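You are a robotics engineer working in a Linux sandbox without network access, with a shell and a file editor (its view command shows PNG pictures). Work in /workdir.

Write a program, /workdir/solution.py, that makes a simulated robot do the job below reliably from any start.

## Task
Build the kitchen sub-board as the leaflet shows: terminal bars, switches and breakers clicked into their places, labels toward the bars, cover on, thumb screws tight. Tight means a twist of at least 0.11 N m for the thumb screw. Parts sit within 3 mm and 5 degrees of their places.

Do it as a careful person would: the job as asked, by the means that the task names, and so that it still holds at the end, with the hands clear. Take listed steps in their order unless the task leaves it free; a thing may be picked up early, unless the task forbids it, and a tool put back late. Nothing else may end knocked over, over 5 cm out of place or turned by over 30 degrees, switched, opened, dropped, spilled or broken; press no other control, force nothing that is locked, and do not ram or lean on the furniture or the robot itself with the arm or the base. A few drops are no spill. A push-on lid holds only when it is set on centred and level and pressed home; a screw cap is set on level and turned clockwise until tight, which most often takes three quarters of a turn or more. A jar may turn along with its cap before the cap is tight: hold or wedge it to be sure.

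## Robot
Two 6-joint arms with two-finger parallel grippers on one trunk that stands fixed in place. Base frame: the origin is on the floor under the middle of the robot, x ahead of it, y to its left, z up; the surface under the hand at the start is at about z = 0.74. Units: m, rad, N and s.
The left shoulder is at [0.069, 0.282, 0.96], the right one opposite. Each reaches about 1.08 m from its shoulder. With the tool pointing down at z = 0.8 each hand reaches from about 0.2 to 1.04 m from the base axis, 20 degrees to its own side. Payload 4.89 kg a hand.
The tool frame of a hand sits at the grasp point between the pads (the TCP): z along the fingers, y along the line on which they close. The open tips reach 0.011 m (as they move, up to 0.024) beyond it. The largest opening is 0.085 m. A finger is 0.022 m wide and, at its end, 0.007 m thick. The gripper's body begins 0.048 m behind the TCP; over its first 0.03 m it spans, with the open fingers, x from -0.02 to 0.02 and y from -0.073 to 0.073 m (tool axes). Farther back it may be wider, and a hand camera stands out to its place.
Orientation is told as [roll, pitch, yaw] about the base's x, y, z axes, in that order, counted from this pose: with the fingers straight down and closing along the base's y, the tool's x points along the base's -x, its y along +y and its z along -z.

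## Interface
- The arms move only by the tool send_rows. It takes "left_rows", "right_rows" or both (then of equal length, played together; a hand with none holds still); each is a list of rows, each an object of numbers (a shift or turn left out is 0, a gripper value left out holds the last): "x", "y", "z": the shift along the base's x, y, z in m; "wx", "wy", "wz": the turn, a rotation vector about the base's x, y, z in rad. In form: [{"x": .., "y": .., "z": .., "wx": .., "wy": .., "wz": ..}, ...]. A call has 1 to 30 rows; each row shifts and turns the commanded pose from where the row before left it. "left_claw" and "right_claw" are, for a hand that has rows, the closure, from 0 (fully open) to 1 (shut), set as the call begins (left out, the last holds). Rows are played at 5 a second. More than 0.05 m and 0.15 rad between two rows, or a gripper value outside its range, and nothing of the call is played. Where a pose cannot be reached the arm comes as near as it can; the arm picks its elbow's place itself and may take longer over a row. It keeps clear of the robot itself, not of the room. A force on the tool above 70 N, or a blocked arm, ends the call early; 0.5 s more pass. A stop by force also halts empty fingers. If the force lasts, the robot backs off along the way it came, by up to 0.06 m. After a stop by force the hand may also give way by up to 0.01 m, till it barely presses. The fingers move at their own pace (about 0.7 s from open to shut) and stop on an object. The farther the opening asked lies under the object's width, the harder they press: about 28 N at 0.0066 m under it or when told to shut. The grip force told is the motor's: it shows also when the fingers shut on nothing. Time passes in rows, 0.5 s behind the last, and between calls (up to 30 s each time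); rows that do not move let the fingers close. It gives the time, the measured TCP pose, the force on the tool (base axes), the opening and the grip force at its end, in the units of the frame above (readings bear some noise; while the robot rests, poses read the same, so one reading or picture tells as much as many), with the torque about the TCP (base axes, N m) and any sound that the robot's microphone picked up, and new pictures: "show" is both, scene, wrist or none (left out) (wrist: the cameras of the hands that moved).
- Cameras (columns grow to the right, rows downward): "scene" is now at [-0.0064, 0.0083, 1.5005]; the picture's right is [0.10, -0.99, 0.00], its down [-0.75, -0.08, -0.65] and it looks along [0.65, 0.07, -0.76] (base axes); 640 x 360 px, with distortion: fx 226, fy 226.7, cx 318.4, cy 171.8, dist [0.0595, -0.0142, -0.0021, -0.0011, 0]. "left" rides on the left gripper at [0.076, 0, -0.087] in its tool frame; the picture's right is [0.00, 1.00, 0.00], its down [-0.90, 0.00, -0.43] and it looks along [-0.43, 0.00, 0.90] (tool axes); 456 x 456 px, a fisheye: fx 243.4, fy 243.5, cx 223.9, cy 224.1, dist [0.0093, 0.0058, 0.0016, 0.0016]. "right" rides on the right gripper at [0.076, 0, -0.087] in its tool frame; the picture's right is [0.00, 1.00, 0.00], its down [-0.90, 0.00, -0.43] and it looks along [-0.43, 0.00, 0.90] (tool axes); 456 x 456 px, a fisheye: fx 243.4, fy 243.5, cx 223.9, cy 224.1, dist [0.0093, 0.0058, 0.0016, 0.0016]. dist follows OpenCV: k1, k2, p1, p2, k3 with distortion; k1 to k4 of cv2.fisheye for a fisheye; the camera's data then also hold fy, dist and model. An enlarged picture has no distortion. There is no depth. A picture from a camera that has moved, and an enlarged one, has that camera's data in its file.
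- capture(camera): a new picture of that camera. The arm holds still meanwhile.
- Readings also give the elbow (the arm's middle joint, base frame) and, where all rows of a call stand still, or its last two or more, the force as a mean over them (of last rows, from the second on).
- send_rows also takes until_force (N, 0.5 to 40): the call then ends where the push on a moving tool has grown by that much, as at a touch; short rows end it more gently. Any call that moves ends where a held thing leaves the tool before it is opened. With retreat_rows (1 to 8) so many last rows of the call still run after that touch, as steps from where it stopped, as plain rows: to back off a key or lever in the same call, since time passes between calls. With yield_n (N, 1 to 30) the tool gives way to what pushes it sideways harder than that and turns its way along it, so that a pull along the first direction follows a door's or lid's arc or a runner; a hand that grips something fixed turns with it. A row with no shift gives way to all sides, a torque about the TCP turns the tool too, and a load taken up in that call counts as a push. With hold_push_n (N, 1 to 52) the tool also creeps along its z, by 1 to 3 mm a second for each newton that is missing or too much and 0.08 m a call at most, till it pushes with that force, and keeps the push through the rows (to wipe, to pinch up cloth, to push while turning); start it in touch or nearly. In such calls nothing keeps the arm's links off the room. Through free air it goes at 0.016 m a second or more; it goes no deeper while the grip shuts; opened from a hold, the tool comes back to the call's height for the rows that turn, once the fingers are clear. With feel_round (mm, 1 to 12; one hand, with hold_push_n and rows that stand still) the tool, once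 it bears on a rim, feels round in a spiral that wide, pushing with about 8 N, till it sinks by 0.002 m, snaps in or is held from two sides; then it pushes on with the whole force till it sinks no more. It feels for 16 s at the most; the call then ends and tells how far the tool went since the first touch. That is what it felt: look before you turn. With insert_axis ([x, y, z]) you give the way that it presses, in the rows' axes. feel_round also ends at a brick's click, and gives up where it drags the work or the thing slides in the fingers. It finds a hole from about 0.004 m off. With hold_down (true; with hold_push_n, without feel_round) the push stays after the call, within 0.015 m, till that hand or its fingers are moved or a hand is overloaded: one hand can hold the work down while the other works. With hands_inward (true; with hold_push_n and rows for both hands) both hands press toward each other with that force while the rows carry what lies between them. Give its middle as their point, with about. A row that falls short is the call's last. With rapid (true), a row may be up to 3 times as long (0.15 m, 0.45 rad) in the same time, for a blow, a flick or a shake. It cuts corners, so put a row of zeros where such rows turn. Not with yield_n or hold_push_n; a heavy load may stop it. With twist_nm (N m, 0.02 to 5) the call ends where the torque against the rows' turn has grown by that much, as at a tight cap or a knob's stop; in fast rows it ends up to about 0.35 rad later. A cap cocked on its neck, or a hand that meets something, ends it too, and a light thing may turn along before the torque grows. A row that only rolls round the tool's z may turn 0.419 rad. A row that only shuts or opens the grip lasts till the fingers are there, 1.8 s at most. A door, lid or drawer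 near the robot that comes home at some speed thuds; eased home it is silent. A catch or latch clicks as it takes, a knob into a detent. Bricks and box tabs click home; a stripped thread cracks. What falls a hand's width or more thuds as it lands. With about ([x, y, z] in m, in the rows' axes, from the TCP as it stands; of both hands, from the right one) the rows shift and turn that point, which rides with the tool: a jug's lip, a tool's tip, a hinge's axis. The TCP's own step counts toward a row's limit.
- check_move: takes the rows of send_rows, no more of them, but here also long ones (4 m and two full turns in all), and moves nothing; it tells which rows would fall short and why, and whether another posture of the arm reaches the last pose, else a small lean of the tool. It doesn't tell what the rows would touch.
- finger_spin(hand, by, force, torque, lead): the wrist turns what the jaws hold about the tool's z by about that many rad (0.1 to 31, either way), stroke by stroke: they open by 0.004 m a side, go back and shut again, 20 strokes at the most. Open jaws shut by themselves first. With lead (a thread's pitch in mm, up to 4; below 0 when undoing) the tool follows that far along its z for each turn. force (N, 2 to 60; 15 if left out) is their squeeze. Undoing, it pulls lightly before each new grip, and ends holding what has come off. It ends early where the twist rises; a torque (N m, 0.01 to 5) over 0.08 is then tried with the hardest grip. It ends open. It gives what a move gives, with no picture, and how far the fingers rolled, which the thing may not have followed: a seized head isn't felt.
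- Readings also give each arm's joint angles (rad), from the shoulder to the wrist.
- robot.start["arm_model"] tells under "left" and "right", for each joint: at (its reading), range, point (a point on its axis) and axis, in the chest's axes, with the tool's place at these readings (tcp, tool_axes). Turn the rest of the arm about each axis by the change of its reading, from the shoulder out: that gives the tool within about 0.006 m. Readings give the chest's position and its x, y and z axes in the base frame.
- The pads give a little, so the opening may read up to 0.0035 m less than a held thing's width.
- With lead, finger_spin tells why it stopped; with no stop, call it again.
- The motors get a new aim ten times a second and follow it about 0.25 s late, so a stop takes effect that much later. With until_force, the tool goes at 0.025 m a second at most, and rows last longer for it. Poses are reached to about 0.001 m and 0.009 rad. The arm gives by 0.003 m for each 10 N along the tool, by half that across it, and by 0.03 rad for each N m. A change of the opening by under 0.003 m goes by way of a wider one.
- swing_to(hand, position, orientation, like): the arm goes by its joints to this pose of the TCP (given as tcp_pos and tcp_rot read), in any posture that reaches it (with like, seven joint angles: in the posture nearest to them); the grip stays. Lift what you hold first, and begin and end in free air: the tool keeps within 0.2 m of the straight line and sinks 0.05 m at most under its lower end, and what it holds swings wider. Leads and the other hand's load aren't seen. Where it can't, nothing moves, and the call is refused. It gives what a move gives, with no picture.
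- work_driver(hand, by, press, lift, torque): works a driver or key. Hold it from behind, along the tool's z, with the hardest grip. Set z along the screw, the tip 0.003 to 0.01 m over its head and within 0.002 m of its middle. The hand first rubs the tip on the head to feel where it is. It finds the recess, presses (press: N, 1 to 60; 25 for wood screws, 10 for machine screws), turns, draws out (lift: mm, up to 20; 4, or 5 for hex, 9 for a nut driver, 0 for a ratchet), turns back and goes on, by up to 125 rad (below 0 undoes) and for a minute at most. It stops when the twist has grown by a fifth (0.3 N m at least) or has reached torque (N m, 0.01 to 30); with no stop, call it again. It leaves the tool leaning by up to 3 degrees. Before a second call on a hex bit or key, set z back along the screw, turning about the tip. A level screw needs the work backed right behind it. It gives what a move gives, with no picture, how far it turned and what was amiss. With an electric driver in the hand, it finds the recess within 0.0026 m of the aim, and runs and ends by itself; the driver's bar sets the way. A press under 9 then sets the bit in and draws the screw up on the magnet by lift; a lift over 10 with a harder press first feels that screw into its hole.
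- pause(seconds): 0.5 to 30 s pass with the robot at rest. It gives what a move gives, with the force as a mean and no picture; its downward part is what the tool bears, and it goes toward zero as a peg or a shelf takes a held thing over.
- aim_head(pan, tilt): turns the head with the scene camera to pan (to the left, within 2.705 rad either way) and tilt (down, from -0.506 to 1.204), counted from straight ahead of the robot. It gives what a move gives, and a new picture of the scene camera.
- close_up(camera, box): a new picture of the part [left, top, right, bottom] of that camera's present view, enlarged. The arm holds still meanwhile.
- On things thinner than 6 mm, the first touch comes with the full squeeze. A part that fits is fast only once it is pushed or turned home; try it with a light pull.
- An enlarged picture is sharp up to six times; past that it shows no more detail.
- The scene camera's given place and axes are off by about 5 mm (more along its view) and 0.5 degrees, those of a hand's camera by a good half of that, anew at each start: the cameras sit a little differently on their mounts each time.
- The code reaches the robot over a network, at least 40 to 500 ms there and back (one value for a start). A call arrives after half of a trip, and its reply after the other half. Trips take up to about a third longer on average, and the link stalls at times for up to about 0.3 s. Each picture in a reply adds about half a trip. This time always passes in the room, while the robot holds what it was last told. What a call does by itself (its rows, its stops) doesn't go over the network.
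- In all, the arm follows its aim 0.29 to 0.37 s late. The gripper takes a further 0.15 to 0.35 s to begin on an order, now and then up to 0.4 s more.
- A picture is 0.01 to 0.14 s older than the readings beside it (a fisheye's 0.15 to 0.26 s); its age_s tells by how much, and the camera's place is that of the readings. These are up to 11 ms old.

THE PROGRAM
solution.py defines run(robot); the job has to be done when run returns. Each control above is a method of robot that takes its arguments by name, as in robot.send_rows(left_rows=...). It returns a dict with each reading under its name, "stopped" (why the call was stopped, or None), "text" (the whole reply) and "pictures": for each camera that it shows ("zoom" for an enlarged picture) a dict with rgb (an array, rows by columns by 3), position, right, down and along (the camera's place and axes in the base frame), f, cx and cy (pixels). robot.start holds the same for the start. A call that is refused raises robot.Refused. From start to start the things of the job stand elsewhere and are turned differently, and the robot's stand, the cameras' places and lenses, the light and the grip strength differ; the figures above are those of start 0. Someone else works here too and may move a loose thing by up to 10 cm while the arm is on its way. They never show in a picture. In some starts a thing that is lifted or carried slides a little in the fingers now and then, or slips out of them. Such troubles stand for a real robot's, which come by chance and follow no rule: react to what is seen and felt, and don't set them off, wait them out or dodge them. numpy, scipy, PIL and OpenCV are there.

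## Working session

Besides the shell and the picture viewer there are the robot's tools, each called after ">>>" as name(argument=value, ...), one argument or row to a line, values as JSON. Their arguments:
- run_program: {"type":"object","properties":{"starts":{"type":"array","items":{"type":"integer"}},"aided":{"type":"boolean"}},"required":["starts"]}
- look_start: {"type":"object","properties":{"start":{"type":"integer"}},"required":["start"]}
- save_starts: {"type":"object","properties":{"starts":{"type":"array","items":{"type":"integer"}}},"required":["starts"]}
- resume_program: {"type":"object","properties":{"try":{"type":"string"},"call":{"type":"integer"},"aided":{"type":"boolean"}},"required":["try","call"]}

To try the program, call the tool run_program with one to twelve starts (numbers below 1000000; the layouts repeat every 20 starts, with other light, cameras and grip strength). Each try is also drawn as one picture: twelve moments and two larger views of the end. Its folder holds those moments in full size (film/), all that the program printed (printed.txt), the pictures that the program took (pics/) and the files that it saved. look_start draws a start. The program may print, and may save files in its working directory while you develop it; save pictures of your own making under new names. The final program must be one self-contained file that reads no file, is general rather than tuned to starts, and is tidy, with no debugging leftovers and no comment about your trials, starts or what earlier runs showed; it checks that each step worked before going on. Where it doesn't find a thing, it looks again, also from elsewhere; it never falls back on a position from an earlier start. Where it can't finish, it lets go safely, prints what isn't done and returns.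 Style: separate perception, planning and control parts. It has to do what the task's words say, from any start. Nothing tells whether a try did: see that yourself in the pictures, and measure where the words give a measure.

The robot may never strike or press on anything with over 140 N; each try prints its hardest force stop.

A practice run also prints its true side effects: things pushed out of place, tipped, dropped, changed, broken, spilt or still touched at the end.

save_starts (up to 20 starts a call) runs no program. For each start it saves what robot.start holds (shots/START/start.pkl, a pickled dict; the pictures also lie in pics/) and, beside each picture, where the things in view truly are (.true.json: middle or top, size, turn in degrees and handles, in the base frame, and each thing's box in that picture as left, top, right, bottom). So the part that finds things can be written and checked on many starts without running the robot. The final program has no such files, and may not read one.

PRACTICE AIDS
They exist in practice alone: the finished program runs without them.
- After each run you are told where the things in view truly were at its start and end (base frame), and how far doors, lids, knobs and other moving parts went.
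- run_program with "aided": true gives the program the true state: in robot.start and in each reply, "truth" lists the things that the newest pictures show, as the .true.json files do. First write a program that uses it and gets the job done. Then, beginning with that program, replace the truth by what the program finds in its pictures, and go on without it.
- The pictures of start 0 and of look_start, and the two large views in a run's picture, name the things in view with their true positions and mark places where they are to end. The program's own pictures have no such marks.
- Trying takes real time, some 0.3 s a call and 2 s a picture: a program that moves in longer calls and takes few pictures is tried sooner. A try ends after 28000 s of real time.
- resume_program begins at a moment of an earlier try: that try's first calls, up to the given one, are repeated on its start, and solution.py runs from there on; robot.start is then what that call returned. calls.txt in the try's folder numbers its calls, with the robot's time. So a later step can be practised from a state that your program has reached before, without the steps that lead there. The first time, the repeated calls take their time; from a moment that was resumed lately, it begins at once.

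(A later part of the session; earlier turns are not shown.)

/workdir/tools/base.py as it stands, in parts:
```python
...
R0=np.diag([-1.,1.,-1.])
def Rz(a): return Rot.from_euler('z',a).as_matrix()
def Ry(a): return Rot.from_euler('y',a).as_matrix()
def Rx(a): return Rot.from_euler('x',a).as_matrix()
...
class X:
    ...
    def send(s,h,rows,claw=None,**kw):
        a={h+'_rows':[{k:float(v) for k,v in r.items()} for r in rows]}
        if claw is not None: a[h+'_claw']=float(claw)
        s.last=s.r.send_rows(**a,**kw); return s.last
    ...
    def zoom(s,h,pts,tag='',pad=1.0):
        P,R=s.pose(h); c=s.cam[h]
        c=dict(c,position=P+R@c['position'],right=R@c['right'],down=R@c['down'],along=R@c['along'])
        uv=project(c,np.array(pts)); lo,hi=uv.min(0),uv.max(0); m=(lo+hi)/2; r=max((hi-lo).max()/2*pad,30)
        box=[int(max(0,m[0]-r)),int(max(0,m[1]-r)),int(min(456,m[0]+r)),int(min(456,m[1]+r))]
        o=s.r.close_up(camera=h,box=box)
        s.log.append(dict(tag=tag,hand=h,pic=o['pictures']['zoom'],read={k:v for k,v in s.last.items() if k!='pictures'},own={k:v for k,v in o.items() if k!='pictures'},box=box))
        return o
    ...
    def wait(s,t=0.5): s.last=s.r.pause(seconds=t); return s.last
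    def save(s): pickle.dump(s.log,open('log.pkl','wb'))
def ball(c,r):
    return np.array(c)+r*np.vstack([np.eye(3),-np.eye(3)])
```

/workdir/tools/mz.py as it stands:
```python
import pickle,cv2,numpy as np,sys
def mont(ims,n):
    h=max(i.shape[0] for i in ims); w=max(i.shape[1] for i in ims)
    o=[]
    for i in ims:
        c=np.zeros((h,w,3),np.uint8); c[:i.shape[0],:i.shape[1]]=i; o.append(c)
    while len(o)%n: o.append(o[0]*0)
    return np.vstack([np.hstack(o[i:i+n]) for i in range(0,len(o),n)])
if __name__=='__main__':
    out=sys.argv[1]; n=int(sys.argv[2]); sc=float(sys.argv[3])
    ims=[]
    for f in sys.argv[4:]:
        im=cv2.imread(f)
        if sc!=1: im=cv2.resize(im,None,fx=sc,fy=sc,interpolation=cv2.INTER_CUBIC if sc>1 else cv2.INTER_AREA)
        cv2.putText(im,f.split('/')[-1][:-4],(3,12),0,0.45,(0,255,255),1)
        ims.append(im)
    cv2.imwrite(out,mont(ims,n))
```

```bash
cd /workdir; cat > tools/geo.py <<'E'
"""offline: fit dimensions of the parts to several views"""
import sys; sys.path.insert(0,'tools')
from base import *
from mz import mont
from scipy.ndimage import map_coordinates, gaussian_filter
from scipy.optimize import least_squares
np.set_printoptions(precision=2,suppress=True,linewidth=200)
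class Sh:
    def __init__(s,blocks,rods=()):
        s.lo=np.array([[min(b[0],b[1]),min(b[2],b[3]),b[4]] for b in blocks]).reshape(-1,3)/1e3
        s.hi=np.array([[max(b[0],b[1]),max(b[2],b[3]),b[5]] for b in blocks]).reshape(-1,3)/1e3
        s.rods=np.array([r[:5] for r in rods]).reshape(-1,5)/1e3
        s.col=np.array([b[6] for b in blocks]+[r[5] for r in rods]+['bg'])
    def cast(s,o,d):
        inv=1/np.where(abs(d)<1e-12,1e-12,d)
        a=(s.lo-o)[None]*inv[:,None]; b=(s.hi-o)[None]*inv[:,None]
        near=np.minimum(a,b); t=near.max(2); ax=near.argmax(2)
        t=np.where((t<np.maximum(a,b).min(2))&(t>0),t,np.inf)
        if len(s.rods):
            e=o[:2]-s.rods[:,:2]; A=(d[:,:2]**2).sum(1)[:,None]+1e-15; B=d[:,:2]@e.T; C=(e**2).sum(1)-s.rods[:,2]**2
            D=B*B-A*C; q=np.sqrt(np.maximum(D,0)); t0=(-B-q)/A; t1=(-B+q)/A
            z0=(s.rods[:,3]-o[2])*inv[:,2:]; z1=(s.rods[:,4]-o[2])*inv[:,2:]
            zn=np.minimum(z0,z1); tt=np.maximum(t0,zn)
            t=np.c_[t,np.where((D>0)&(tt<np.minimum(t1,np.maximum(z0,z1)))&(tt>0),tt,np.inf)]; ax=np.c_[ax,np.where(zn>t0,2,3)]
        k=t.argmin(1); i=np.arange(len(d)); T=t[i,k]
        return T,np.where(np.isfinite(T),k,-1),ax[i,k]
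    def samples(s,cnt=None,sp=0.002,eye=None):
        P=[];T=[];c=[];k=0
        for lo,hi in zip(s.lo,s.hi):
            for a in range(3):
                n=cnt[k] if cnt else int((hi[a]-lo[a])/sp); c.append(n); k+=1
                if n==0: continue
                f=(np.arange(n)+0.5)/n
                for u in(lo,hi):
                    for v in(lo,hi):
                        p=np.empty((n,3)); p[:,a]=lo[a]+f*(hi[a]-lo[a]); p[:,(a+1)%3]=u[(a+1)%3]; p[:,(a+2)%3]=v[(a+2)%3]
                        P.append(p); T.append(np.tile(np.eye(3)[a],(n,1)))
        for x,y,r,z0,z1 in s.rods:
            an=np.arange(20)*2*np.pi/20
            for z in((z0,z1)):
                P.append(np.c_[x+r*np.cos(an),y+r*np.sin(an),z+0*an]); T.append(np.c_[-np.sin(an),np.cos(an),0*an])
            n=cnt[k] if cnt else int((z1-z0)/sp); c.append(n); k+=1
            if n:
                e=eye[:2]-[x,y]; a0=np.arctan2(e[1],e[0]); da=np.arccos(min(1,r/np.linalg.norm(e)))
                for a in(a0-da,a0+da):
                    z=z0+(np.arange(n)+.5)/n*(z1-z0); P.append(np.c_[x+r*np.cos(a)+0*z,y+r*np.sin(a)+0*z,z]); T.append(np.tile([0,0,1.],(n,1)))
        return np.vstack(P),np.vstack(T),c
def cam(p,m):
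    C=np.c_[p['right'],p['down'],p['along']]; C=Rot.from_matrix(C).as_matrix()
    return p['position']+C@m[:3]/1e3, C@Rot.from_rotvec(m[3:6]/1e3).as_matrix(), p['f']*(1+m[6]/1e3), np.array([p['cx'],p['cy']])+m[7:9]
def fit(build,par,free,views,c0,yaw0,mount,free_mount,iters=(8,6,4,3,2,2),sp=0.002,out='view/a.png',ncol=4,pose=None,showviews=None,pfree=range(6),tilt0=(0,0)):
    pose=np.zeros(6) if pose is None else pose; par=dict(par); mount=np.array(mount,float)
    def geom(par,pose,mount,p):
        R=Rot.from_rotvec(pose[3:]/1e3).as_matrix()@Rz(np.radians(yaw0))@Rx(tilt0[0])@Ry(tilt0[1]); t=c0+pose[:3]/1e3
        o,C,f,c=cam(p,mount)
        return R.T@(o-t),R.T@C,f,c
    def pr(P,g):
        q=(P-g[0])@g[1]; return g[3]+g[2]*q[:,:2]/q[:,2:]
    imgs=[gaussian_filter(np.sqrt(p['rgb'].astype(float)/255),(0.7,0.7,0)) for p in views]
    for reach in iters:
        sh=Sh(*build(**par)); obs=[]
        for p,im in zip(views,imgs):
            g=geom(par,pose,mount,p); P,T,cnt=sh.samples(sp=sp,eye=g[0]); uv=pr(P,g); t=pr(P+T*1e-4,g)-uv; t/=np.linalg.norm(t,axis=1)[:,None]+1e-12; n=np.c_[-t[:,1],t[:,0]]
            d=((P-g[0])@g[1])[:,2]; h=[]
            for sg in(-1,1):
                q=(uv+sg*n*0.8-g[3])/g[2]; h.append(sh.cast(g[0],np.c_[q,np.ones(len(q))]@g[1].T))
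            (ta,ka,aa),(tb,kb,ab)=h
            ok=(abs(np.minimum(ta,tb)-d)<0.0015)&((sh.col[ka]!=sh.col[kb])|(aa!=ab)|(abs(np.minimum(ta,9)-np.minimum(tb,9))>0.003))&(uv>reach+3).all(1)&(uv<np.array(im.shape[1::-1])-reach-3).all(1)
            idx=np.where(ok)[0]; l=np.arange(-reach-1.5,reach+1.6,0.5)
            pts=uv[idx,None,None]+l[None,:,None,None]*n[idx,None,None]+np.array([-2,-1,0,1,2.])[None,None,:,None]*t[idx,None,None]
            prof=np.stack([map_coordinates(im[...,c],[pts[...,1],pts[...,0]],order=1).mean(2) for c in range(3)],-1)
            G=np.linalg.norm(prof[:,2:]-prof[:,:-2],axis=2); l=l[1:-1]
            pk=(G[:,1:-1]>=G[:,:-2])&(G[:,1:-1]>G[:,2:]); sc=np.where(pk,np.sqrt(G[:,1:-1])*np.exp(-0.5*(l[1:-1]/reach/0.7)**2),0); j=sc.argmax(1)+1; i=np.arange(len(j))
            den=G[i,j-1]-2*G[i,j]+G[i,j+1]; off=l[j]+0.25*(G[i,j-1]-G[i,j+1])/np.minimum(den,-1e-9)
            good=(sc.max(1)>0)&(G[i,j]>0.012)
            obs.append((p,cnt,idx[good],n[idx][good],(uv[idx]+off[:,None]*n[idx])[good],np.minimum(1,G[i,j][good]/0.04),uv[idx]))
        pf=list(pfree)
        def un(x):
            q=dict(par); q.update(zip(free,x)); ps=pose.copy(); ps[pf]=x[len(free):len(free)+len(pf)]; m=mount.copy(); m[free_mount]=x[len(free)+len(pf):]
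            return q,ps,m
        x0=np.r_[[par[k] for k in free],pose[pf],mount[free_mount]]
        def res(x):
            q,ps,m=un(x); s2=Sh(*build(**q)); r=[]
            for p,cnt,idx,n,tg,w,_ in obs:
                g=geom(q,ps,m,p); P=s2.samples(cnt,eye=g[0])[0][idx]; r.append(w*((pr(P,g)-tg)*n).sum(1))
            return np.r_[np.concatenate(r),(x-x0)*0.1]
        o=least_squares(res,x0,loss='cauchy',f_scale=max(0.4,reach/5),diff_step=None,max_nfev=8,x_scale=1.0)
        par,pose,mount=un(o.x)
    print('n',len(o.fun),'med',np.median(abs(o.fun)),'pose',pose,'mount',mount); print({k:round(float(par[k]),2) for k in free})
    ims=[]
    for p,cnt,idx,n,tg,w,uv in [obs[i] for i in (showviews or range(len(obs)))]:
        im=(255*(p['rgb'][:,:,::-1]/255.)**0.7).astype(np.uint8).copy()
        for u in uv: cv2.circle(im,tuple(np.round(u*8).astype(int)),4,(0,0,255),-1,cv2.LINE_AA,3)
        ims.append(im)
    cv2.imwrite(out,mont(ims,ncol))
    return par,pose,mount
E
cat > tools/g1.py <<'E'
from geo import *
L=pickle.load(open('runs/003_start11/log.pkl','rb'))
p=L[21]['pic']
for u,v in[(592,792),(616,818),(651,792),(676,818),(694,792),(719,818),(754,792),(779,818)]:
    u%=456;v%=456
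    d=p['along']+p['right']*(u-p['cx'])/p['f']+p['down']*(v-p['cy'])/p['f']
    X=p['position']+d*(0.767-p['position'][2])/d[2]
    print(Rz(np.pi/2)@(X-[0.58,-0.03,0.74])*1000)
E
PYTHONPATH=tools python3 tools/g1.py
```

```text
Traceback (most recent call last):
  File "/workdir/tools/g1.py", line 1, in <module>
    from geo import *
  File "/workdir/tools/geo.py", line 3, in <module>
    from base import *
  File "/workdir/tools/base.py", line 1, in <module>
    import numpy as np, pickle, cv2
ModuleNotFoundError: No module named 'cv2'
```

```bash
cd /workdir; echo $PYTHONPATH; python3 tools/g1.py
```

```text
[73.61 42.69 27.  ]
[56.52 66.37 27.  ]
[26.7  42.75 27.  ]
[ 7.11 66.44 27.  ]
[-7.5 42.8 27. ]
[-28.32  66.49  27.  ]
[-55.25  42.86  27.  ]
[-77.78  66.56  27.  ]
```

```bash
cd /workdir; cat > tools/g1.py <<'E'
from geo import *
L=pickle.load(open('runs/003_start11/log.pkl','rb'))
def box(wz=18,tx=113,ty=83,tz=38,wall=3,fz=21,rx=84,ry=-14,rw=17.5,rz=28.5,pitch=18,r0=19.5,r1=39,ribz=26,ribw=1.2,px=96,pr=7.5,pz=69,br=5,hr=2.7,hy=54.5,hw=10.5,hz=29,ht=3,h0=8,h1=27,h2=56,h3=75,wx=130,wy=95):
    B=[(-wx,wx,-wy,wy,0,wz,'wood'),(-tx,tx,-ty,ty,wz,fz,'tray'),(-rx,rx,ry-rw,ry+rw,fz,rz,'steel')]
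    for s in(-1,1):
        B+=[(s*tx,s*(tx-wall),-ty,ty,wz,tz,'tray'),(-tx,tx,s*ty,s*(ty-wall),wz,tz,'tray')]
        B+=[(k*pitch-ribw,k*pitch+ribw,ry+s*r0,ry+s*r1,fz,ribz,'rib') for k in range(-4,5)]
        c='green' if s>0 else 'blue'
        B+=[(s*h0,s*(h0+ht),hy-hw,hy+hw,fz,hz,c),(s*h3,s*(h3-ht),hy-hw,hy+hw,fz,hz,c)]
        for t in(-1,1):
            B+=[(s*h0,s*h1,hy+t*hw,hy+t*(hw-ht),fz,hz,c),(s*h2,s*h3,hy+t*hw,hy+t*(hw-ht),fz,hz,c)]
    Rd=[]
    for s in(-1,1): Rd+=[(s*px,ry,pr,fz,pz,'tray'),(s*px,ry,br,pz,pz+.1,'brass'),(s*px,ry,hr,pz+.1,pz+.2,'dark')]
    return B,Rd
import inspect
def defaults(f): return {k:v.default for k,v in inspect.signature(f).parameters.items()}
if __name__=='__main__':
    par=defaults(box)
    V=[L[i]['pic'] for i in(0,1,2,3,4,21,20,5,6,7,10,11,12,13,14,15,16,17,18,19,22,23,24,25,26)]
    c=np.array([0.58,-0.03,0.74])
    par,pose,m=fit(box,par,[],V,c,-90,np.zeros(9),[0,1,2,3,4,5],iters=(12,8,5),sp=0.004,pfree=[0,1,5],showviews=[1,2,8,11,15,18,21,23])
    par,pose,m=fit(box,par,[k for k in par if k not in('wx','wy')],V,c,-90,m,[0,1,2,3,4,5,6,7,8],iters=(6,4,3,2),sp=0.003,pfree=[0,1,5],pose=pose,showviews=[1,2,8,11,15,18,21,23])
E
time python3 tools/g1.py
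```

```text
n 16280 med 0.8281358203212026 pose [ 0.13  0.75  0.    0.    0.   -0.23] mount [ 1.21  0.2  -2.48 -1.9  -1.12  0.63  0.    0.    0.  ]
{}
n 21159 med 0.24798365890284885 pose [ 0.15  0.73  0.    0.    0.   -0.02] mount [ 0.98 -0.63 -0.71 -2.66 -0.36  0.3  -1.65 -0.15 -0.47]
{'wz': 15.74, 'tx': 112.07, 'ty': 81.96, 'tz': 38.23, 'wall': 2.64, 'fz': 20.81, 'rx': 84.09, 'ry': -14.03, 'rw': 17.51, 'rz': 26.85, 'pitch': 18.06, 'r0': 20.13, 'r1': 39.97, 'ribz': 26.35, 'ribw': 1.43, 'px': 96.27, 'pr': 7.0, 'pz': 67.48, 'br': 4.55, 'hr': 2.59, 'hy': 55.12, 'hw': 10.44, 'hz': 27.29, 'ht': 2.86, 'h0': 8.61, 'h1': 27.87, 'h2': 56.39, 'h3': 75.59}
real	6m8.594s
user	6m12.138s
sys	0m1.610s
```

View /workdir/view/a.png

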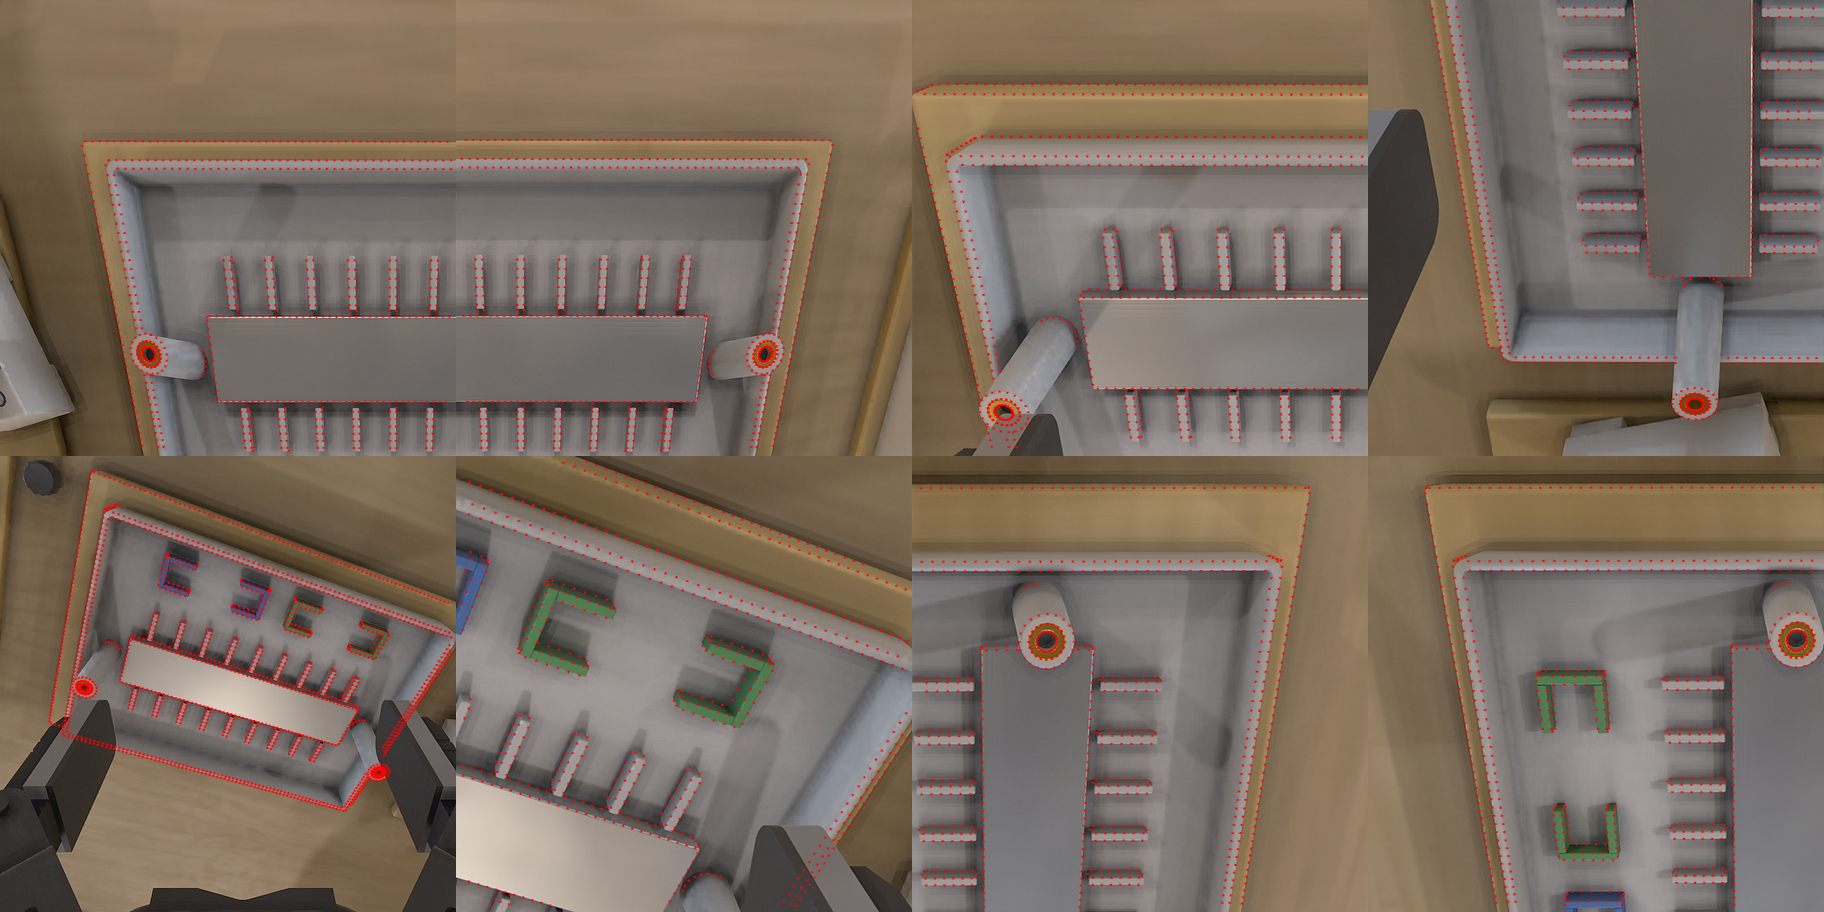

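```bash
cd /workdir; cat > tools/g2.py <<'E'
from g1 import *
ML=np.array([0.98,-0.63,-0.71,-2.66,-0.36,0.3,-1.65,-0.15,-0.47])
# shift along tool z so that the posts are 71 high
ML[:3]+=np.array([0,0.43,-0.903])*3.5
def cover(cx=116,cy=86,cz=38,wx=72.4,w0=-37.2,w1=9.3,sx=72,s0=31.8,s1=45,sz=55,px=96,py=-14,hr=3.2,th=3):
    B=[(-cx,-wx,-cy,cy,cz-th,cz,'white'),(cx,wx,-cy,cy,cz-th,cz,'white'),(-wx,wx,-cy,w0,cz-th,cz,'white'),(-wx,wx,w1,cy,cz-th,cz,'white'),(-sx,sx,s0,s1,cz,sz,'white')]
    for s in(-1,1): B+=[(s*cx,s*(cx-3),-cy,cy,0,cz-th,'white'),(-cx,cx,s*cy,s*(cy-3),0,cz-th,'white')]
    return B,[(s*px,py,hr,cz,cz+.1,'dark') for s in(-1,1)]
def bar(bx=30,by=7,bz=18,sx=27,sy=4,sz=24,r=2.5,pitch=8.6,top=25):
    return [(-bx,bx,-by,by,0,bz,'green'),(-sx,sx,-sy,sy,bz,sz,'brass')],[((k-2.5)*pitch,0,r,sz,top,'steel') for k in range(6)]
def screw(r=9.2,z0=12,z1=28,sr=2.5):
    return [],[(0,0,r,z0,z1,'dark'),(0,0,sr,0,z0,'steel')]
def rcd(w=17.8,l=41,fz=6,sz=45,nl=22.5,nz=69,nw=17.7,t0=-15,t1=-7,tw=15,tz=76,l0=6,l1=21.5,lw=16.5,f0=18,f1=40,fw=16,fi=2,sy=32,sx=9,sr=3.2,b0=-2,b1=5,bx0=3,bx1=12,bz=71.5):
    B=[(-w,w,-l,l,fz,sz,'white'),(-nw,nw,-nl,nl,sz,nz,'grey'),(-tw,tw,t0,t1,nz,tz,'dark'),(-lw,lw,l0,l1,nz,nz+.1,'white'),(bx0,bx1,b0,b1,nz,bz,'yellow')]
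    Rd=[]
    for s in(-1,1):
        for t in(-1,1): B+=[(s*fi,s*fw,t*f0,t*f1,0,fz,'white')]; Rd+=[(s*sx,t*sy,sr,sz,sz+.1,'dark')]
    return B,Rd
def mcb(w=8.8,l=41,fz=6,sz=45,nl=22.5,nz=69,nw=8.7,t0=-15,t1=-7,tw=6,tz=76,l0=6,l1=21.5,lw=7.5,f0=18,f1=40,fw=7,sy=32,sr=3.2):
    B=[(-w,w,-l,l,fz,sz,'white'),(-nw,nw,-nl,nl,sz,nz,'grey'),(-tw,tw,t0,t1,nz,tz,'dark'),(-lw,lw,l0,l1,nz,nz+.1,'white')]
    Rd=[]
    for t in(-1,1): B+=[(-fw,fw,t*f0,t*f1,0,fz,'white')]; Rd+=[(0,t*sy,sr,sz,sz+.1,'dark')]
    return B,Rd
P=lambda *a:[L[i]['pic'] for i in a]
if __name__=='__main__':
    def go(f,V,c,yaw,m,fm,out,fixed=(),sp=0.002,pf=[0,1,5]):
        par=defaults(f); c=np.array(c)
        par,pose,m=fit(f,par,[],V,c,yaw,m,fm,iters=(14,10,6),sp=sp,pfree=pf,out=out)
        return fit(f,par,[k for k in par if k not in fixed],V,c,yaw,m,fm,iters=(8,6,4,3,2),sp=sp,pfree=pf,pose=pose,out=out)
    go(cover,P(28,29,30,31,32),[0.567,0.275,0.749],-90,ML,[],'view/f1.png',('th',),0.004)
    go(bar,P(37,38,39),[0.846,0.226,0.74],-148,ML,[],'view/f2.png',sp=0.001)
    go(screw,P(33,34,35,36),[0.718,0.419,0.74],0,ML,[],'view/f3.png',sp=0.001)
    _,_,MR=go(rcd,P(40,43,46,49,52,55,58),[0.553,-0.22,0.749],104,np.array([0,0,0,0,0,0,0,-0.15,-0.47]),[0,1,2,3,4,5],'view/f4.png',('tz',))
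    go(mcb,P(41,47,53,59),[0.555,-0.335,0.749],-90,MR,[],'view/f5.png')
    a=[cv2.imread(f'view/f{i}.png') for i in range(1,6)]
    cv2.imwrite('view/a.png',np.vstack([np.hstack([a[0][:456,456:1368],a[1][:456,456:912],a[2][:456,:456]]),np.hstack([a[3][:456,456:1368],a[3][456:,912:1368],a[4][:,1368:]])]))
E
time python3 tools/g2.py
```

```text
n 2452 med 0.6153951961001868 pose [0.02 0.66 0.   0.   0.   0.  ] mount [ 0.98  0.87 -3.87 -2.66 -0.36  0.3  -1.65 -0.15 -0.47]
{}
n 2417 med 0.1720984686233572 pose [ 0.2   0.64  0.    0.    0.   -0.08] mount [ 0.98  0.87 -3.87 -2.66 -0.36  0.3  -1.65 -0.15 -0.47]
{'cx': 116.01, 'cy': 85.87, 'cz': 39.04, 'wx': 72.95, 'w0': -37.5, 'w1': 9.57, 'sx': 71.97, 's0': 31.19, 's1': 44.15, 'sz': 54.94, 'px': 96.16, 'py': -14.02, 'hr': 3.37}
n 1806 med 1.054615785509319 pose [-0.09  0.94  0.    0.    0.   -7.46] mount [ 0.98  0.87 -3.87 -2.66 -0.36  0.3  -1.65 -0.15 -0.47]
{}
n 1616 med 0.42304665382086204 pose [-0.21  1.13  0.    0.    0.   -6.64] mount [ 0.98  0.87 -3.87 -2.66 -0.36  0.3  -1.65 -0.15 -0.47]
{'bx': 29.82, 'by': 7.07, 'bz': 18.34, 'sx': 26.97, 'sy': 3.88, 'sz': 24.26, 'r': 2.76, 'pitch': 8.62, 'top': 26.06}
n 94 med 1.7316829404132923 pose [ 0.01  0.64  0.    0.    0.   -0.04] mount [ 0.98  0.87 -3.87 -2.66 -0.36  0.3  -1.65 -0.15 -0.47]
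{}
n 80 med 0.6331741110940151 pose [ 0.04  0.48  0.    0.    0.   -0.04] mount [ 0.98  0.87 -3.87 -2.66 -0.36  0.3  -1.65 -0.15 -0.47]
{'r': 9.56, 'z0': 12.52, 'z1': 25.51, 'sr': 1.48}
n 3791 med 1.1111504355554056 pose [-0.55  0.3   0.    0.    0.    7.07] mount [ 2.13 -1.08 -1.99  0.25 -0.95 -1.04  0.   -0.15 -0.47]
{}
n 3577 med 0.26973809833642937 pose [-0.5   0.18  0.    0.    0.    8.77] mount [ 2.35 -0.07 -1.76  4.17 -1.66 -1.69  0.   -0.15 -0.47]
{'w': 17.47, 'l': 40.86, 'fz': 4.32, 'sz': 45.3, 'nl': 22.32, 'nz': 69.08, 'nw': 17.7, 't0': -13.77, 't1': -7.23, 'tw': 15.56, 'l0': 6.26, 'l1': 21.19, 'lw': 15.67, 'f0': 18.58, 'f1': 39.19, 'fw': 14.88, 'fi': 2.24, 'sy': 32.03, 'sx': 9.01, 'sr': 3.52, 'b0': -1.96, 'b1': 3.97, 'bx0': 4.04, 'bx1': 13.05, 'bz': 71.16}
n 1715 med 1.116096802715975 pose [-0.4  -0.21  0.    0.    0.    2.84] mount [ 2.35 -0.07 -1.76  4.17 -1.66 -1.69  0.   -0.15 -0.47]
{}
n 1694 med 0.3180192739319131 pose [-0.44 -0.04  0.    0.    0.    0.79] mount [ 2.35 -0.07 -1.76  4.17 -1.66 -1.69  0.   -0.15 -0.47]
{'w': 8.4, 'l': 40.86, 'fz': 8.02, 'sz': 45.05, 'nl': 22.31, 'nz': 69.07, 'nw': 8.39, 't0': -13.75, 't1': -6.91, 'tw': 6.16, 'tz': 76.58, 'l0': 6.32, 'l1': 21.22, 'lw': 7.75, 'f0': 18.31, 'f1': 39.99, 'fw': 6.0, 'sy': 32.07, 'sr': 3.51}/workdir/tools/geo.py:44: RuntimeWarning: invalid value encountered in arccos
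  e=eye[:2]-[x,y]; a0=np.arctan2(e[1],e[0]); da=np.arccos(min(1,r/np.linalg.norm(e)))

real	1m17.109s
user	1m29.668s
sys	0m0.584s
```

View /workdir/view/a.png

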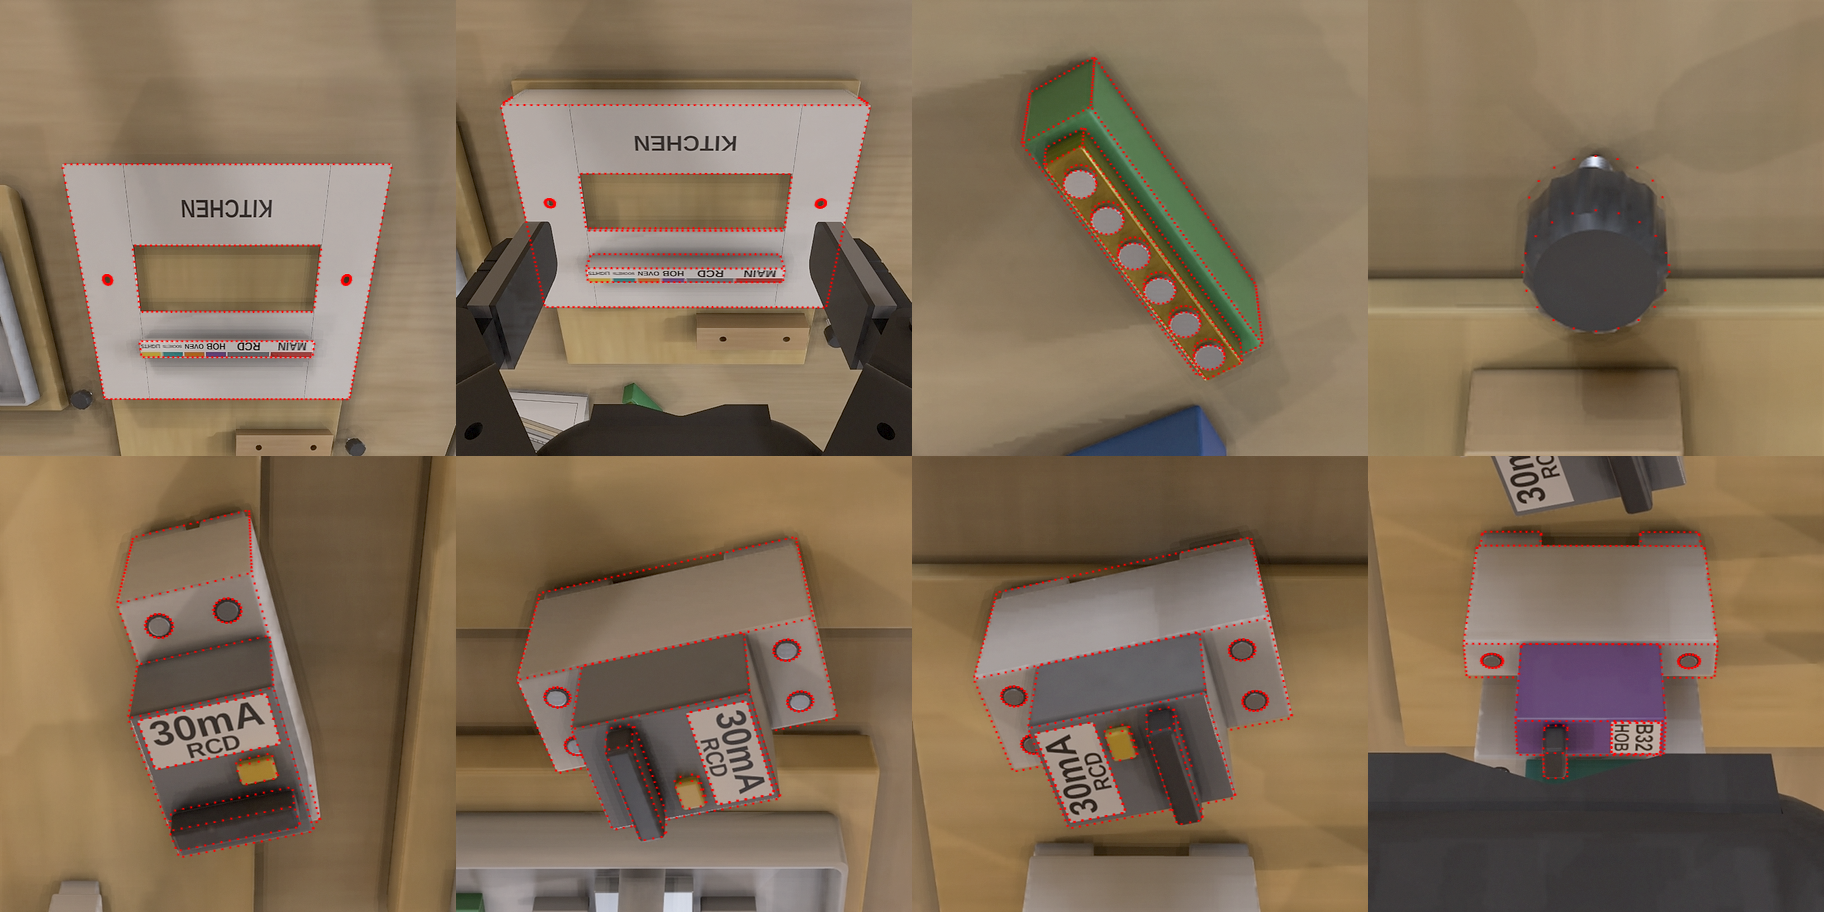

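```bash
cd /workdir; cp tools/base.py solution.py; cat >> solution.py <<'E'
def run(robot):
    x=X(robot); x.err=lambda *a:None
    def rep(h,tag):
        l=x.last; print(tag,'t',l['t'],l[h+'_tcp_pos'],l[h+'_tcp_rot'],'F',l[h+'_force'],l[h+'_wrist_torque'],'open',l[h+'_opening'],l[h+'_gripper_force'],'|',l['stopped'],'|',[s for s in l['text'].split('\n') if not s.startswith(('left_','right_','chest','head','t:'))])
    def view(h,c,yaw,dist,tilt,rad,tag,lean=0,roll=0):
        R=Rz(yaw)@Rx(roll)@Ry(lean)@R0
        d=Rz(yaw)@Rx(roll)@Ry(lean)@np.array([np.sin(tilt),0,-np.cos(tilt)])
        cam=np.array(c)-dist*d
        x.go(h,cam-R@np.array([0.076,0,-0.087]),R)
        x.zoom(h,ball(c,rad),tag)
    box=np.array([0.58,-0.03,0.77]); B=np.array([0.58,-0.03,0.74]); RB=Rz(-np.pi/2)
    x.go('right',[0.5,-0.5,1.05],R0)
    for yaw,lean,roll in[(0,0,0),(0,0.45,0),(0,-0.45,0),(0,0,0.45),(0,0,-0.45),(-1.57,0,0),(-2.8,0,0)]:
        view('left',box,yaw,0.29,0.25,0.13,'boxL',lean,roll)
    x.go('left',[0.55,0.3,1.0],R0)
    view('left',[0.718,0.419,0.754],0,0.25,0.3,0.025,'screw',-0.7)
    view('left',[0.718,0.419,0.754],0.8,0.25,0.3,0.025,'screw',-0.7)
    def hand(h,tag,r=0.05):
        P,R=x.pose(h); x.zoom(h,ball(P+R@[0,0,0.02],r),tag)
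    def pick(h,p,yaw,w,tag,r=0.05):
        R=Rz(yaw)@R0; p=np.array(p); P,Q=x.pose(h)
        x.go(h,[P[0],P[1],0.95],Q); x.go(h,[p[0],p[1],0.95],R,claw=1-w/0.085); rep(h,tag+' above'); hand(h,tag+' empty',0.06)
        x.go(h,p+[0,0,0.02],R); x.go(h,p,R,until_force=8); rep(h,' down')
        x.send(h,[{}],claw=1); rep(h,' grip')
        x.go(h,[p[0],p[1],0.93],R); x.wait(1); rep(h,' lifted'); print(x.last[h+'_mean force']); hand(h,tag+' held',r)
    def place(h,p,yaw,w,tag,forces=(5,12,20,30,40)):
        R=Rz(yaw)@R0; p=np.array(p)
        x.go(h,[p[0],p[1],0.93],R); x.go(h,p+[0,0,0.035],R);x.go(h,p+[0,0,0.012],R,fine=True); rep(h,tag+' over'); print('want',p)
        hand(h,tag+' over',0.06)
        for F in forces:
            x.send(h,[dict(z=-0.003)]*8,until_force=F); rep(h,' push %d'%F)
            if 'click' in x.last['text']: break
            x.send(h,[dict(z=0.002)]*2); rep(h,' back')
        hand(h,tag+' in',0.06)
        x.send(h,[dict(z=0.002)]*4,until_force=F+4); rep(h,' pull')
        x.send(h,[{}],claw=1-w/0.085); rep(h,' open')
        x.go(h,[p[0],p[1],0.93],R); hand(h,tag+' after',0.07)
    pick('left',[0.846,0.226,0.74+0.0315],np.radians(32),0.034,'green')
    place('left',B+RB@[0.042,0.055,0.024+0.0315],-np.pi/2,0.024,'green')
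    x.go('left',[0.5,0.4,1.05],R0)
    for yaw,lean,roll in[(0,0,0),(0,0.45,0),(0,-0.45,0),(0,0,0.45),(0,0,-0.45),(1.57,0,0),(2.8,0,0)]:
        view('right',box,yaw,0.29,0.25,0.13,'boxR',lean,roll)
    x.go('right',[0.55,-0.3,1.0],R0)
    pick('right',[0.722,-0.421,0.749+0.070],np.radians(-109),0.065,'red',0.06)
    place('right',B+RB@[-0.054,-0.014,0.024+0.070],-np.pi/2,0.06,'red')
    pick('right',[0.555,-0.335,0.749+0.070],np.radians(90),0.065,'purple',0.06)
    place('right',B+RB@[0.009,-0.014,0.024+0.070],np.pi/2,0.06,'purple')
    x.go('right',[0.5,-0.5,1.05],R0)
    pick('left',[0.718,0.419,0.74+0.016+0.024],0,0.04,'screw',0.03)
    h='left'; p=B+RB@[0.096,-0.014,0.071+0.016+0.024]
    x.go(h,[p[0],p[1],0.93],R0); x.go(h,p+[0,0,0.015],R0,fine=True); rep(h,'screw over'); hand(h,'screw over',0.04)
    x.send(h,[dict(z=-0.003)]*10,until_force=4); rep(h,' push'); hand(h,'screw in',0.04)
    for k in range(3):
        x.last=robot.finger_spin(hand=h,by=12,lead=0.8,torque=0.14); rep(h,' spin'); hand(h,'screw spun',0.04)
    x.save()
E
```

```text
(no output)
```

>>> run_program(
  starts=[11],
  aided=true,
)

```text
start 11: the program crashed; ended at 66 s after 46 calls; force stops 0; side effects: sb earth is still touched; picture: runs/004_start11/film.png
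truly, at the start (base frame, m): sub-board back box middle [0.58, -0.03, 0.775], turned -90.0 degrees; sub-board cover middle [0.567, 0.275, 0.776], turned -90.0 degrees; red main switch middle [0.722, -0.421, 0.787], turned -109.0 degrees; grey trip switch middle [0.553, -0.22, 0.787], turned 104.0 degrees; purple hob breaker middle [0.555, -0.335, 0.787], turned -90.0 degrees; orange oven breaker middle [0.695, -0.273, 0.787], turned -90.0 degrees; teal socket breaker middle [0.555, -0.397, 0.787], turned -90.0 degrees; yellow light breaker middle [0.695, -0.335, 0.787], turned -90.0 degrees; blue terminal bar middle [0.917, 0.214, 0.752], turned -63.0 degrees; green terminal bar middle [0.846, 0.226, 0.752], turned -148.0 degrees; thumb screw middle [0.718, 0.419, 0.754], turned -127.0 degrees; thumb screw middle [0.662, 0.124, 0.754], turned 1.0 degrees; sub-board parts board middle [0.625, -0.335, 0.744], turned -90.0 degrees; sub-board parts board middle [0.625, 0.275, 0.753], turned -90.0 degrees; sub-board leaflet middle [0.91, -0.055, 0.873], turned -95.0 degrees; brown spares box left lid wing middle [0.739, -0.709, 0.741], turned to 0.0 degrees (shut 90.0, open 0.0)
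truly, at the end (base frame, m): sub-board back box middle [0.58, -0.03, 0.776], turned -90.0 degrees; sub-board cover middle [0.567, 0.275, 0.776], turned -90.0 degrees; red main switch middle [0.722, -0.421, 0.787], turned -109.0 degrees; grey trip switch middle [0.553, -0.22, 0.787], turned 104.0 degrees; purple hob breaker middle [0.555, -0.335, 0.787], turned -90.0 degrees; orange oven breaker middle [0.695, -0.273, 0.787], turned -90.0 degrees; teal socket breaker middle [0.555, -0.397, 0.787], turned -90.0 degrees; yellow light breaker middle [0.695, -0.335, 0.787], turned -90.0 degrees; blue terminal bar middle [0.917, 0.214, 0.752], turned -63.0 degrees; green terminal bar middle [0.634, -0.073, 0.777], turned 90.0 degrees; thumb screw middle [0.718, 0.419, 0.754], turned -127.0 degrees; thumb screw middle [0.662, 0.124, 0.754], turned 1.0 degrees; sub-board parts board middle [0.625, -0.335, 0.744], turned -90.0 degrees; sub-board leaflet middle [0.91, -0.055, 0.873], turned -95.0 degrees; sub-board parts board middle [0.625, 0.275, 0.753], turned -90.0 degrees; brown spares box left lid wing middle [0.739, -0.709, 0.741], turned to 0.0 degrees (shut 90.0, open 0.0)
truly, parts that move: brown spares box left lid wing turns from 90 (shut) to 0 (open) degrees: 0 at the start, 0 to 0 on the way, 0 at the end
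, -7.4] [0.17, -0.13, -0.19] open 0.0142 41.8 | None | ["left joints allow a turn about the tool's z of: [1.92, -4.014]"]
 push 30 t 60.1 [0.6341, -0.0726, 0.7948] [0.003, -0.003, -1.574] F [-1.8, 1.0, 0.5] [0.22, -0.09, -0.17] open 0.0142 41.4 | stopped in row 8 (left hand): the force on the tool changed by as much as was asked; the commanded pose now lies on the row's line, as far along as the tool got | ["left joints allow a turn about the tool's z of: [1.92, -4.014]", "stopped in row 8 (left hand): the force on the tool changed by as much as was asked; the commanded pose now lies on the row's line, as far along as the tool got"]
 back t 61.3 [0.6342, -0.0724, 0.7949] [0.005, -0.004, -1.573] F [1.6, 0.1, -8.2] [0.16, -0.12, -0.16] open 0.0142 42.0 | None | ["left joints allow a turn about the tool's z of: [1.92, -4.014]"]
 push 40 t 64.0 [0.634, -0.0727, 0.7948] [0.005, -0.005, -1.574] F [-2.6, 2.1, 0.0] [0.15, -0.01, -0.15] open 0.0142 41.9 | stopped in row 8 (left hand): the force on the tool changed by as much as was asked; the commanded pose now lies on the row's line, as far along as the tool got | ["left joints allow a turn about the tool's z of: [1.92, -4.014]", "stopped in row 8 (left hand): the force on the tool changed by as much as was asked; the commanded pose now lies on the row's line, as far along as the tool got"]
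 back t 65.2 [0.6342, -0.0726, 0.7949] [0.005, -0.005, -1.574] F [0.6, 0.1, -7.4] [0.11, -0.11, -0.16] open 0.0142 41.6 | None | ["left joints allow a turn about the tool's z of: [1.92, -4.014]"]
Traceback (most recent call last):
  File "solution.py", line 102, in run
    place('left',B+RB@[0.042,0.055,0.024+0.0315],-np.pi/2,0.024,'green')
    ~~~~~^^^^^^^^^^^^^^^^^^^^^^^^^^^^^^^^^^^^^^^^^^^^^^^^^^^^^^^^^^^^^^^
  File "solution.py", line 98, in place
    x.send(h,[dict(z=0.002)]*4,until_force=F+4); rep(h,' pull')
    ~~~~~~^^^^^^^^^^^^^^^^^^^^^^^^^^^^^^^^^^^^^
  File "solution.py", line 37, in send
    s.last=s.r.send_rows(**a,**kw); return s.last
           ~~~~~~~~~~~~~^^^^^^^^^^
Refused: 44 is not a number from 0.5 to 40
```

```bash
cd /workdir; ls runs; cat runs/004*/printed.txt | cut -c1-500 | head -48
```

```text
002_start11
003_start11
004_start11
green above t 31.6 [0.8455, 0.2261, 0.9498] [0.005, -0.009, 0.565] F [0.0, -1.1, -0.3] [0.03, 0.0, -0.02] open 0.0338 0.1 | None | ["left joints allow a turn about the tool's z of: [3.665, -2.269]"]
 down t 35.2 [0.8461, 0.2254, 0.7711] [-0.002, 0.002, 0.557] F [-0.4, 0.1, 0.1] [-0.03, -0.01, -0.01] open 0.0338 0.1 | None | ["left joints allow a turn about the tool's z of: [3.665, -2.269]"]
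 grip t 36.8 [0.8461, 0.2258, 0.7705] [-0.002, 0.004, 0.557] F [-0.5, 0.1, 0.1] [0.0, 0.01, -0.01] open 0.0142 41.3 | None | ["left joints allow a turn about the tool's z of: [3.665, -2.269]"]
 lifted t 40.1 [0.8451, 0.2257, 0.9299] [-0.002, 0.004, 0.557] F [0.7, -0.2, -0.1] [-0.01, -0.02, 0.02] open 0.0142 41.9 | None | []
[-0.08, 0.14, -0.58]
green over t 48.1 [0.6345, -0.072, 0.8078] [0.007, -0.005, -1.576] F [0.3, 0.0, -0.4] [-0.01, 0.01, -0.01] open 0.0142 41.8 | None | ["left joints allow a turn about the tool's z of: [1.92, -4.014]"]
want [ 0.635  -0.072   0.7955]
 push 5 t 50.3 [0.635, -0.0718, 0.7947] [0.004, 0.0, -1.574] F [0.3, 0.2, 1.6] [0.12, 0.11, 0.01] open 0.0142 41.0 | stopped in row 7 (left hand): the force on the tool changed by as much as was asked; the commanded pose now lies on the row's line, as far along as the tool got | ["left joints allow a turn about the tool's z of: [1.92, -4.014]", 'heard: snap', "stopped in row 7 (left hand): the force on the tool changed by as much as was asked; the commanded pose now lies on the row's line, as fa
 back t 51.6 [0.6337, -0.0726, 0.7953] [0.007, 0.0, -1.58] F [1.7, -1.2, -6.7] [0.13, -0.17, -0.1] open 0.0142 42.0 | None | ["left joints allow a turn about the tool's z of: [1.92, -4.014]"]
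 push 12 t 53.3 [0.6341, -0.0724, 0.7945] [0.003, 0.0, -1.578] F [0.1, 0.3, 0.4] [0.14, 0.09, -0.03] open 0.0142 41.6 | stopped in row 6 (left hand): the force on the tool changed by as much as was asked; the commanded pose now lies on the row's line, as far along as the tool got | ["left joints allow a turn about the tool's z of: [1.92, -4.014]", "stopped in row 6 (left hand): the force on the tool changed by as much as was asked; the commanded pose now lies on the row's line, as far along as t
 back t 54.6 [0.634, -0.0722, 0.7956] [0.009, 0.0, -1.576] F [-0.1, 0.6, -8.4] [0.09, -0.11, -0.05] open 0.0142 42.0 | None | ["left joints allow a turn about the tool's z of: [1.92, -4.014]"]
 push 20 t 56.6 [0.6342, -0.0726, 0.7945] [0.003, 0.0, -1.578] F [-1.4, 0.9, -0.3] [0.02, 0.02, -0.02] open 0.0142 41.8 | stopped in row 7 (left hand): the force on the tool changed by as much as was asked; the commanded pose now lies on the row's line, as far along as the tool got | ["left joints allow a turn about the tool's z of: [1.92, -4.014]", "stopped in row 7 (left hand): the force on the tool changed by as much as was asked; the commanded pose now lies on the row's line, as far along as
 back t 57.8 [0.6345, -0.0722, 0.7955] [0.007, -0.003, -1.575] F [0.4, 0.9, -7.4] [0.17, -0.13, -0.19] open 0.0142 41.8 | None | ["left joints allow a turn about the tool's z of: [1.92, -4.014]"]
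 push 30 t 60.1 [0.6341, -0.0726, 0.7948] [0.003, -0.003, -1.574] F [-1.8, 1.0, 0.5] [0.22, -0.09, -0.17] open 0.0142 41.4 | stopped in row 8 (left hand): the force on the tool changed by as much as was asked; the commanded pose now lies on the row's line, as far along as the tool got | ["left joints allow a turn about the tool's z of: [1.92, -4.014]", "stopped in row 8 (left hand): the force on the tool changed by as much as was asked; the commanded pose now lies on the row's line, as far along
 back t 61.3 [0.6342, -0.0724, 0.7949] [0.005, -0.004, -1.573] F [1.6, 0.1, -8.2] [0.16, -0.12, -0.16] open 0.0142 42.0 | None | ["left joints allow a turn about the tool's z of: [1.92, -4.014]"]
 push 40 t 64.0 [0.634, -0.0727, 0.7948] [0.005, -0.005, -1.574] F [-2.6, 2.1, 0.0] [0.15, -0.01, -0.15] open 0.0142 41.9 | stopped in row 8 (left hand): the force on the tool changed by as much as was asked; the commanded pose now lies on the row's line, as far along as the tool got | ["left joints allow a turn about the tool's z of: [1.92, -4.014]", "stopped in row 8 (left hand): the force on the tool changed by as much as was asked; the commanded pose now lies on the row's line, as far along 
 back t 65.2 [0.6342, -0.0726, 0.7949] [0.005, -0.005, -1.574] F [0.6, 0.1, -7.4] [0.11, -0.11, -0.16] open 0.0142 41.6 | None | ["left joints allow a turn about the tool's z of: [1.92, -4.014]"]
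Traceback (most recent call last):
  File "solution.py", line 102, in run
    place('left',B+RB@[0.042,0.055,0.024+0.0315],-np.pi/2,0.024,'green')
    ~~~~~^^^^^^^^^^^^^^^^^^^^^^^^^^^^^^^^^^^^^^^^^^^^^^^^^^^^^^^^^^^^^^^
  File "solution.py", line 98, in place
    x.send(h,[dict(z=0.002)]*4,until_force=F+4); rep(h,' pull')
    ~~~~~~^^^^^^^^^^^^^^^^^^^^^^^^^^^^^^^^^^^^^
  File "solution.py", line 37, in send
    s.last=s.r.send_rows(**a,**kw); return s.last
           ~~~~~~~~~~~~~^^^^^^^^^^
Refused: 44 is not a number from 0.5 to 40
```

```bash
cd /workdir; python3 - <<'E'
s=open('solution.py').read()
s=s.replace("if 'click' in x.last['text']: break","if 'snap' in x.last['text'] or 'click' in x.last['text']: print({k:v for k,v in x.last.items() if not k.startswith(('left_','right_','text','truth'))}); break")
s=s.replace("x.send(h,[dict(z=0.002)]*4,until_force=F+4); rep(h,' pull')","x.send(h,[dict(z=0.001)]*4,until_force=5); rep(h,' pull')")
s=s.replace("""'|',l['stopped'],'|',[s for s in l['text'].split('\\n') if not s.startswith(('left_','right_','chest','head','t:'))])""","""'|',[s[:60] if s.startswith('stopped in') else s for s in l['text'].split('\\n') if not s.startswith(('left_','right_','chest','head,','head ','t:','left joints','right joints'))])""")
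open('solution.py','w').write(s)
E
```

```text
(no output)
```

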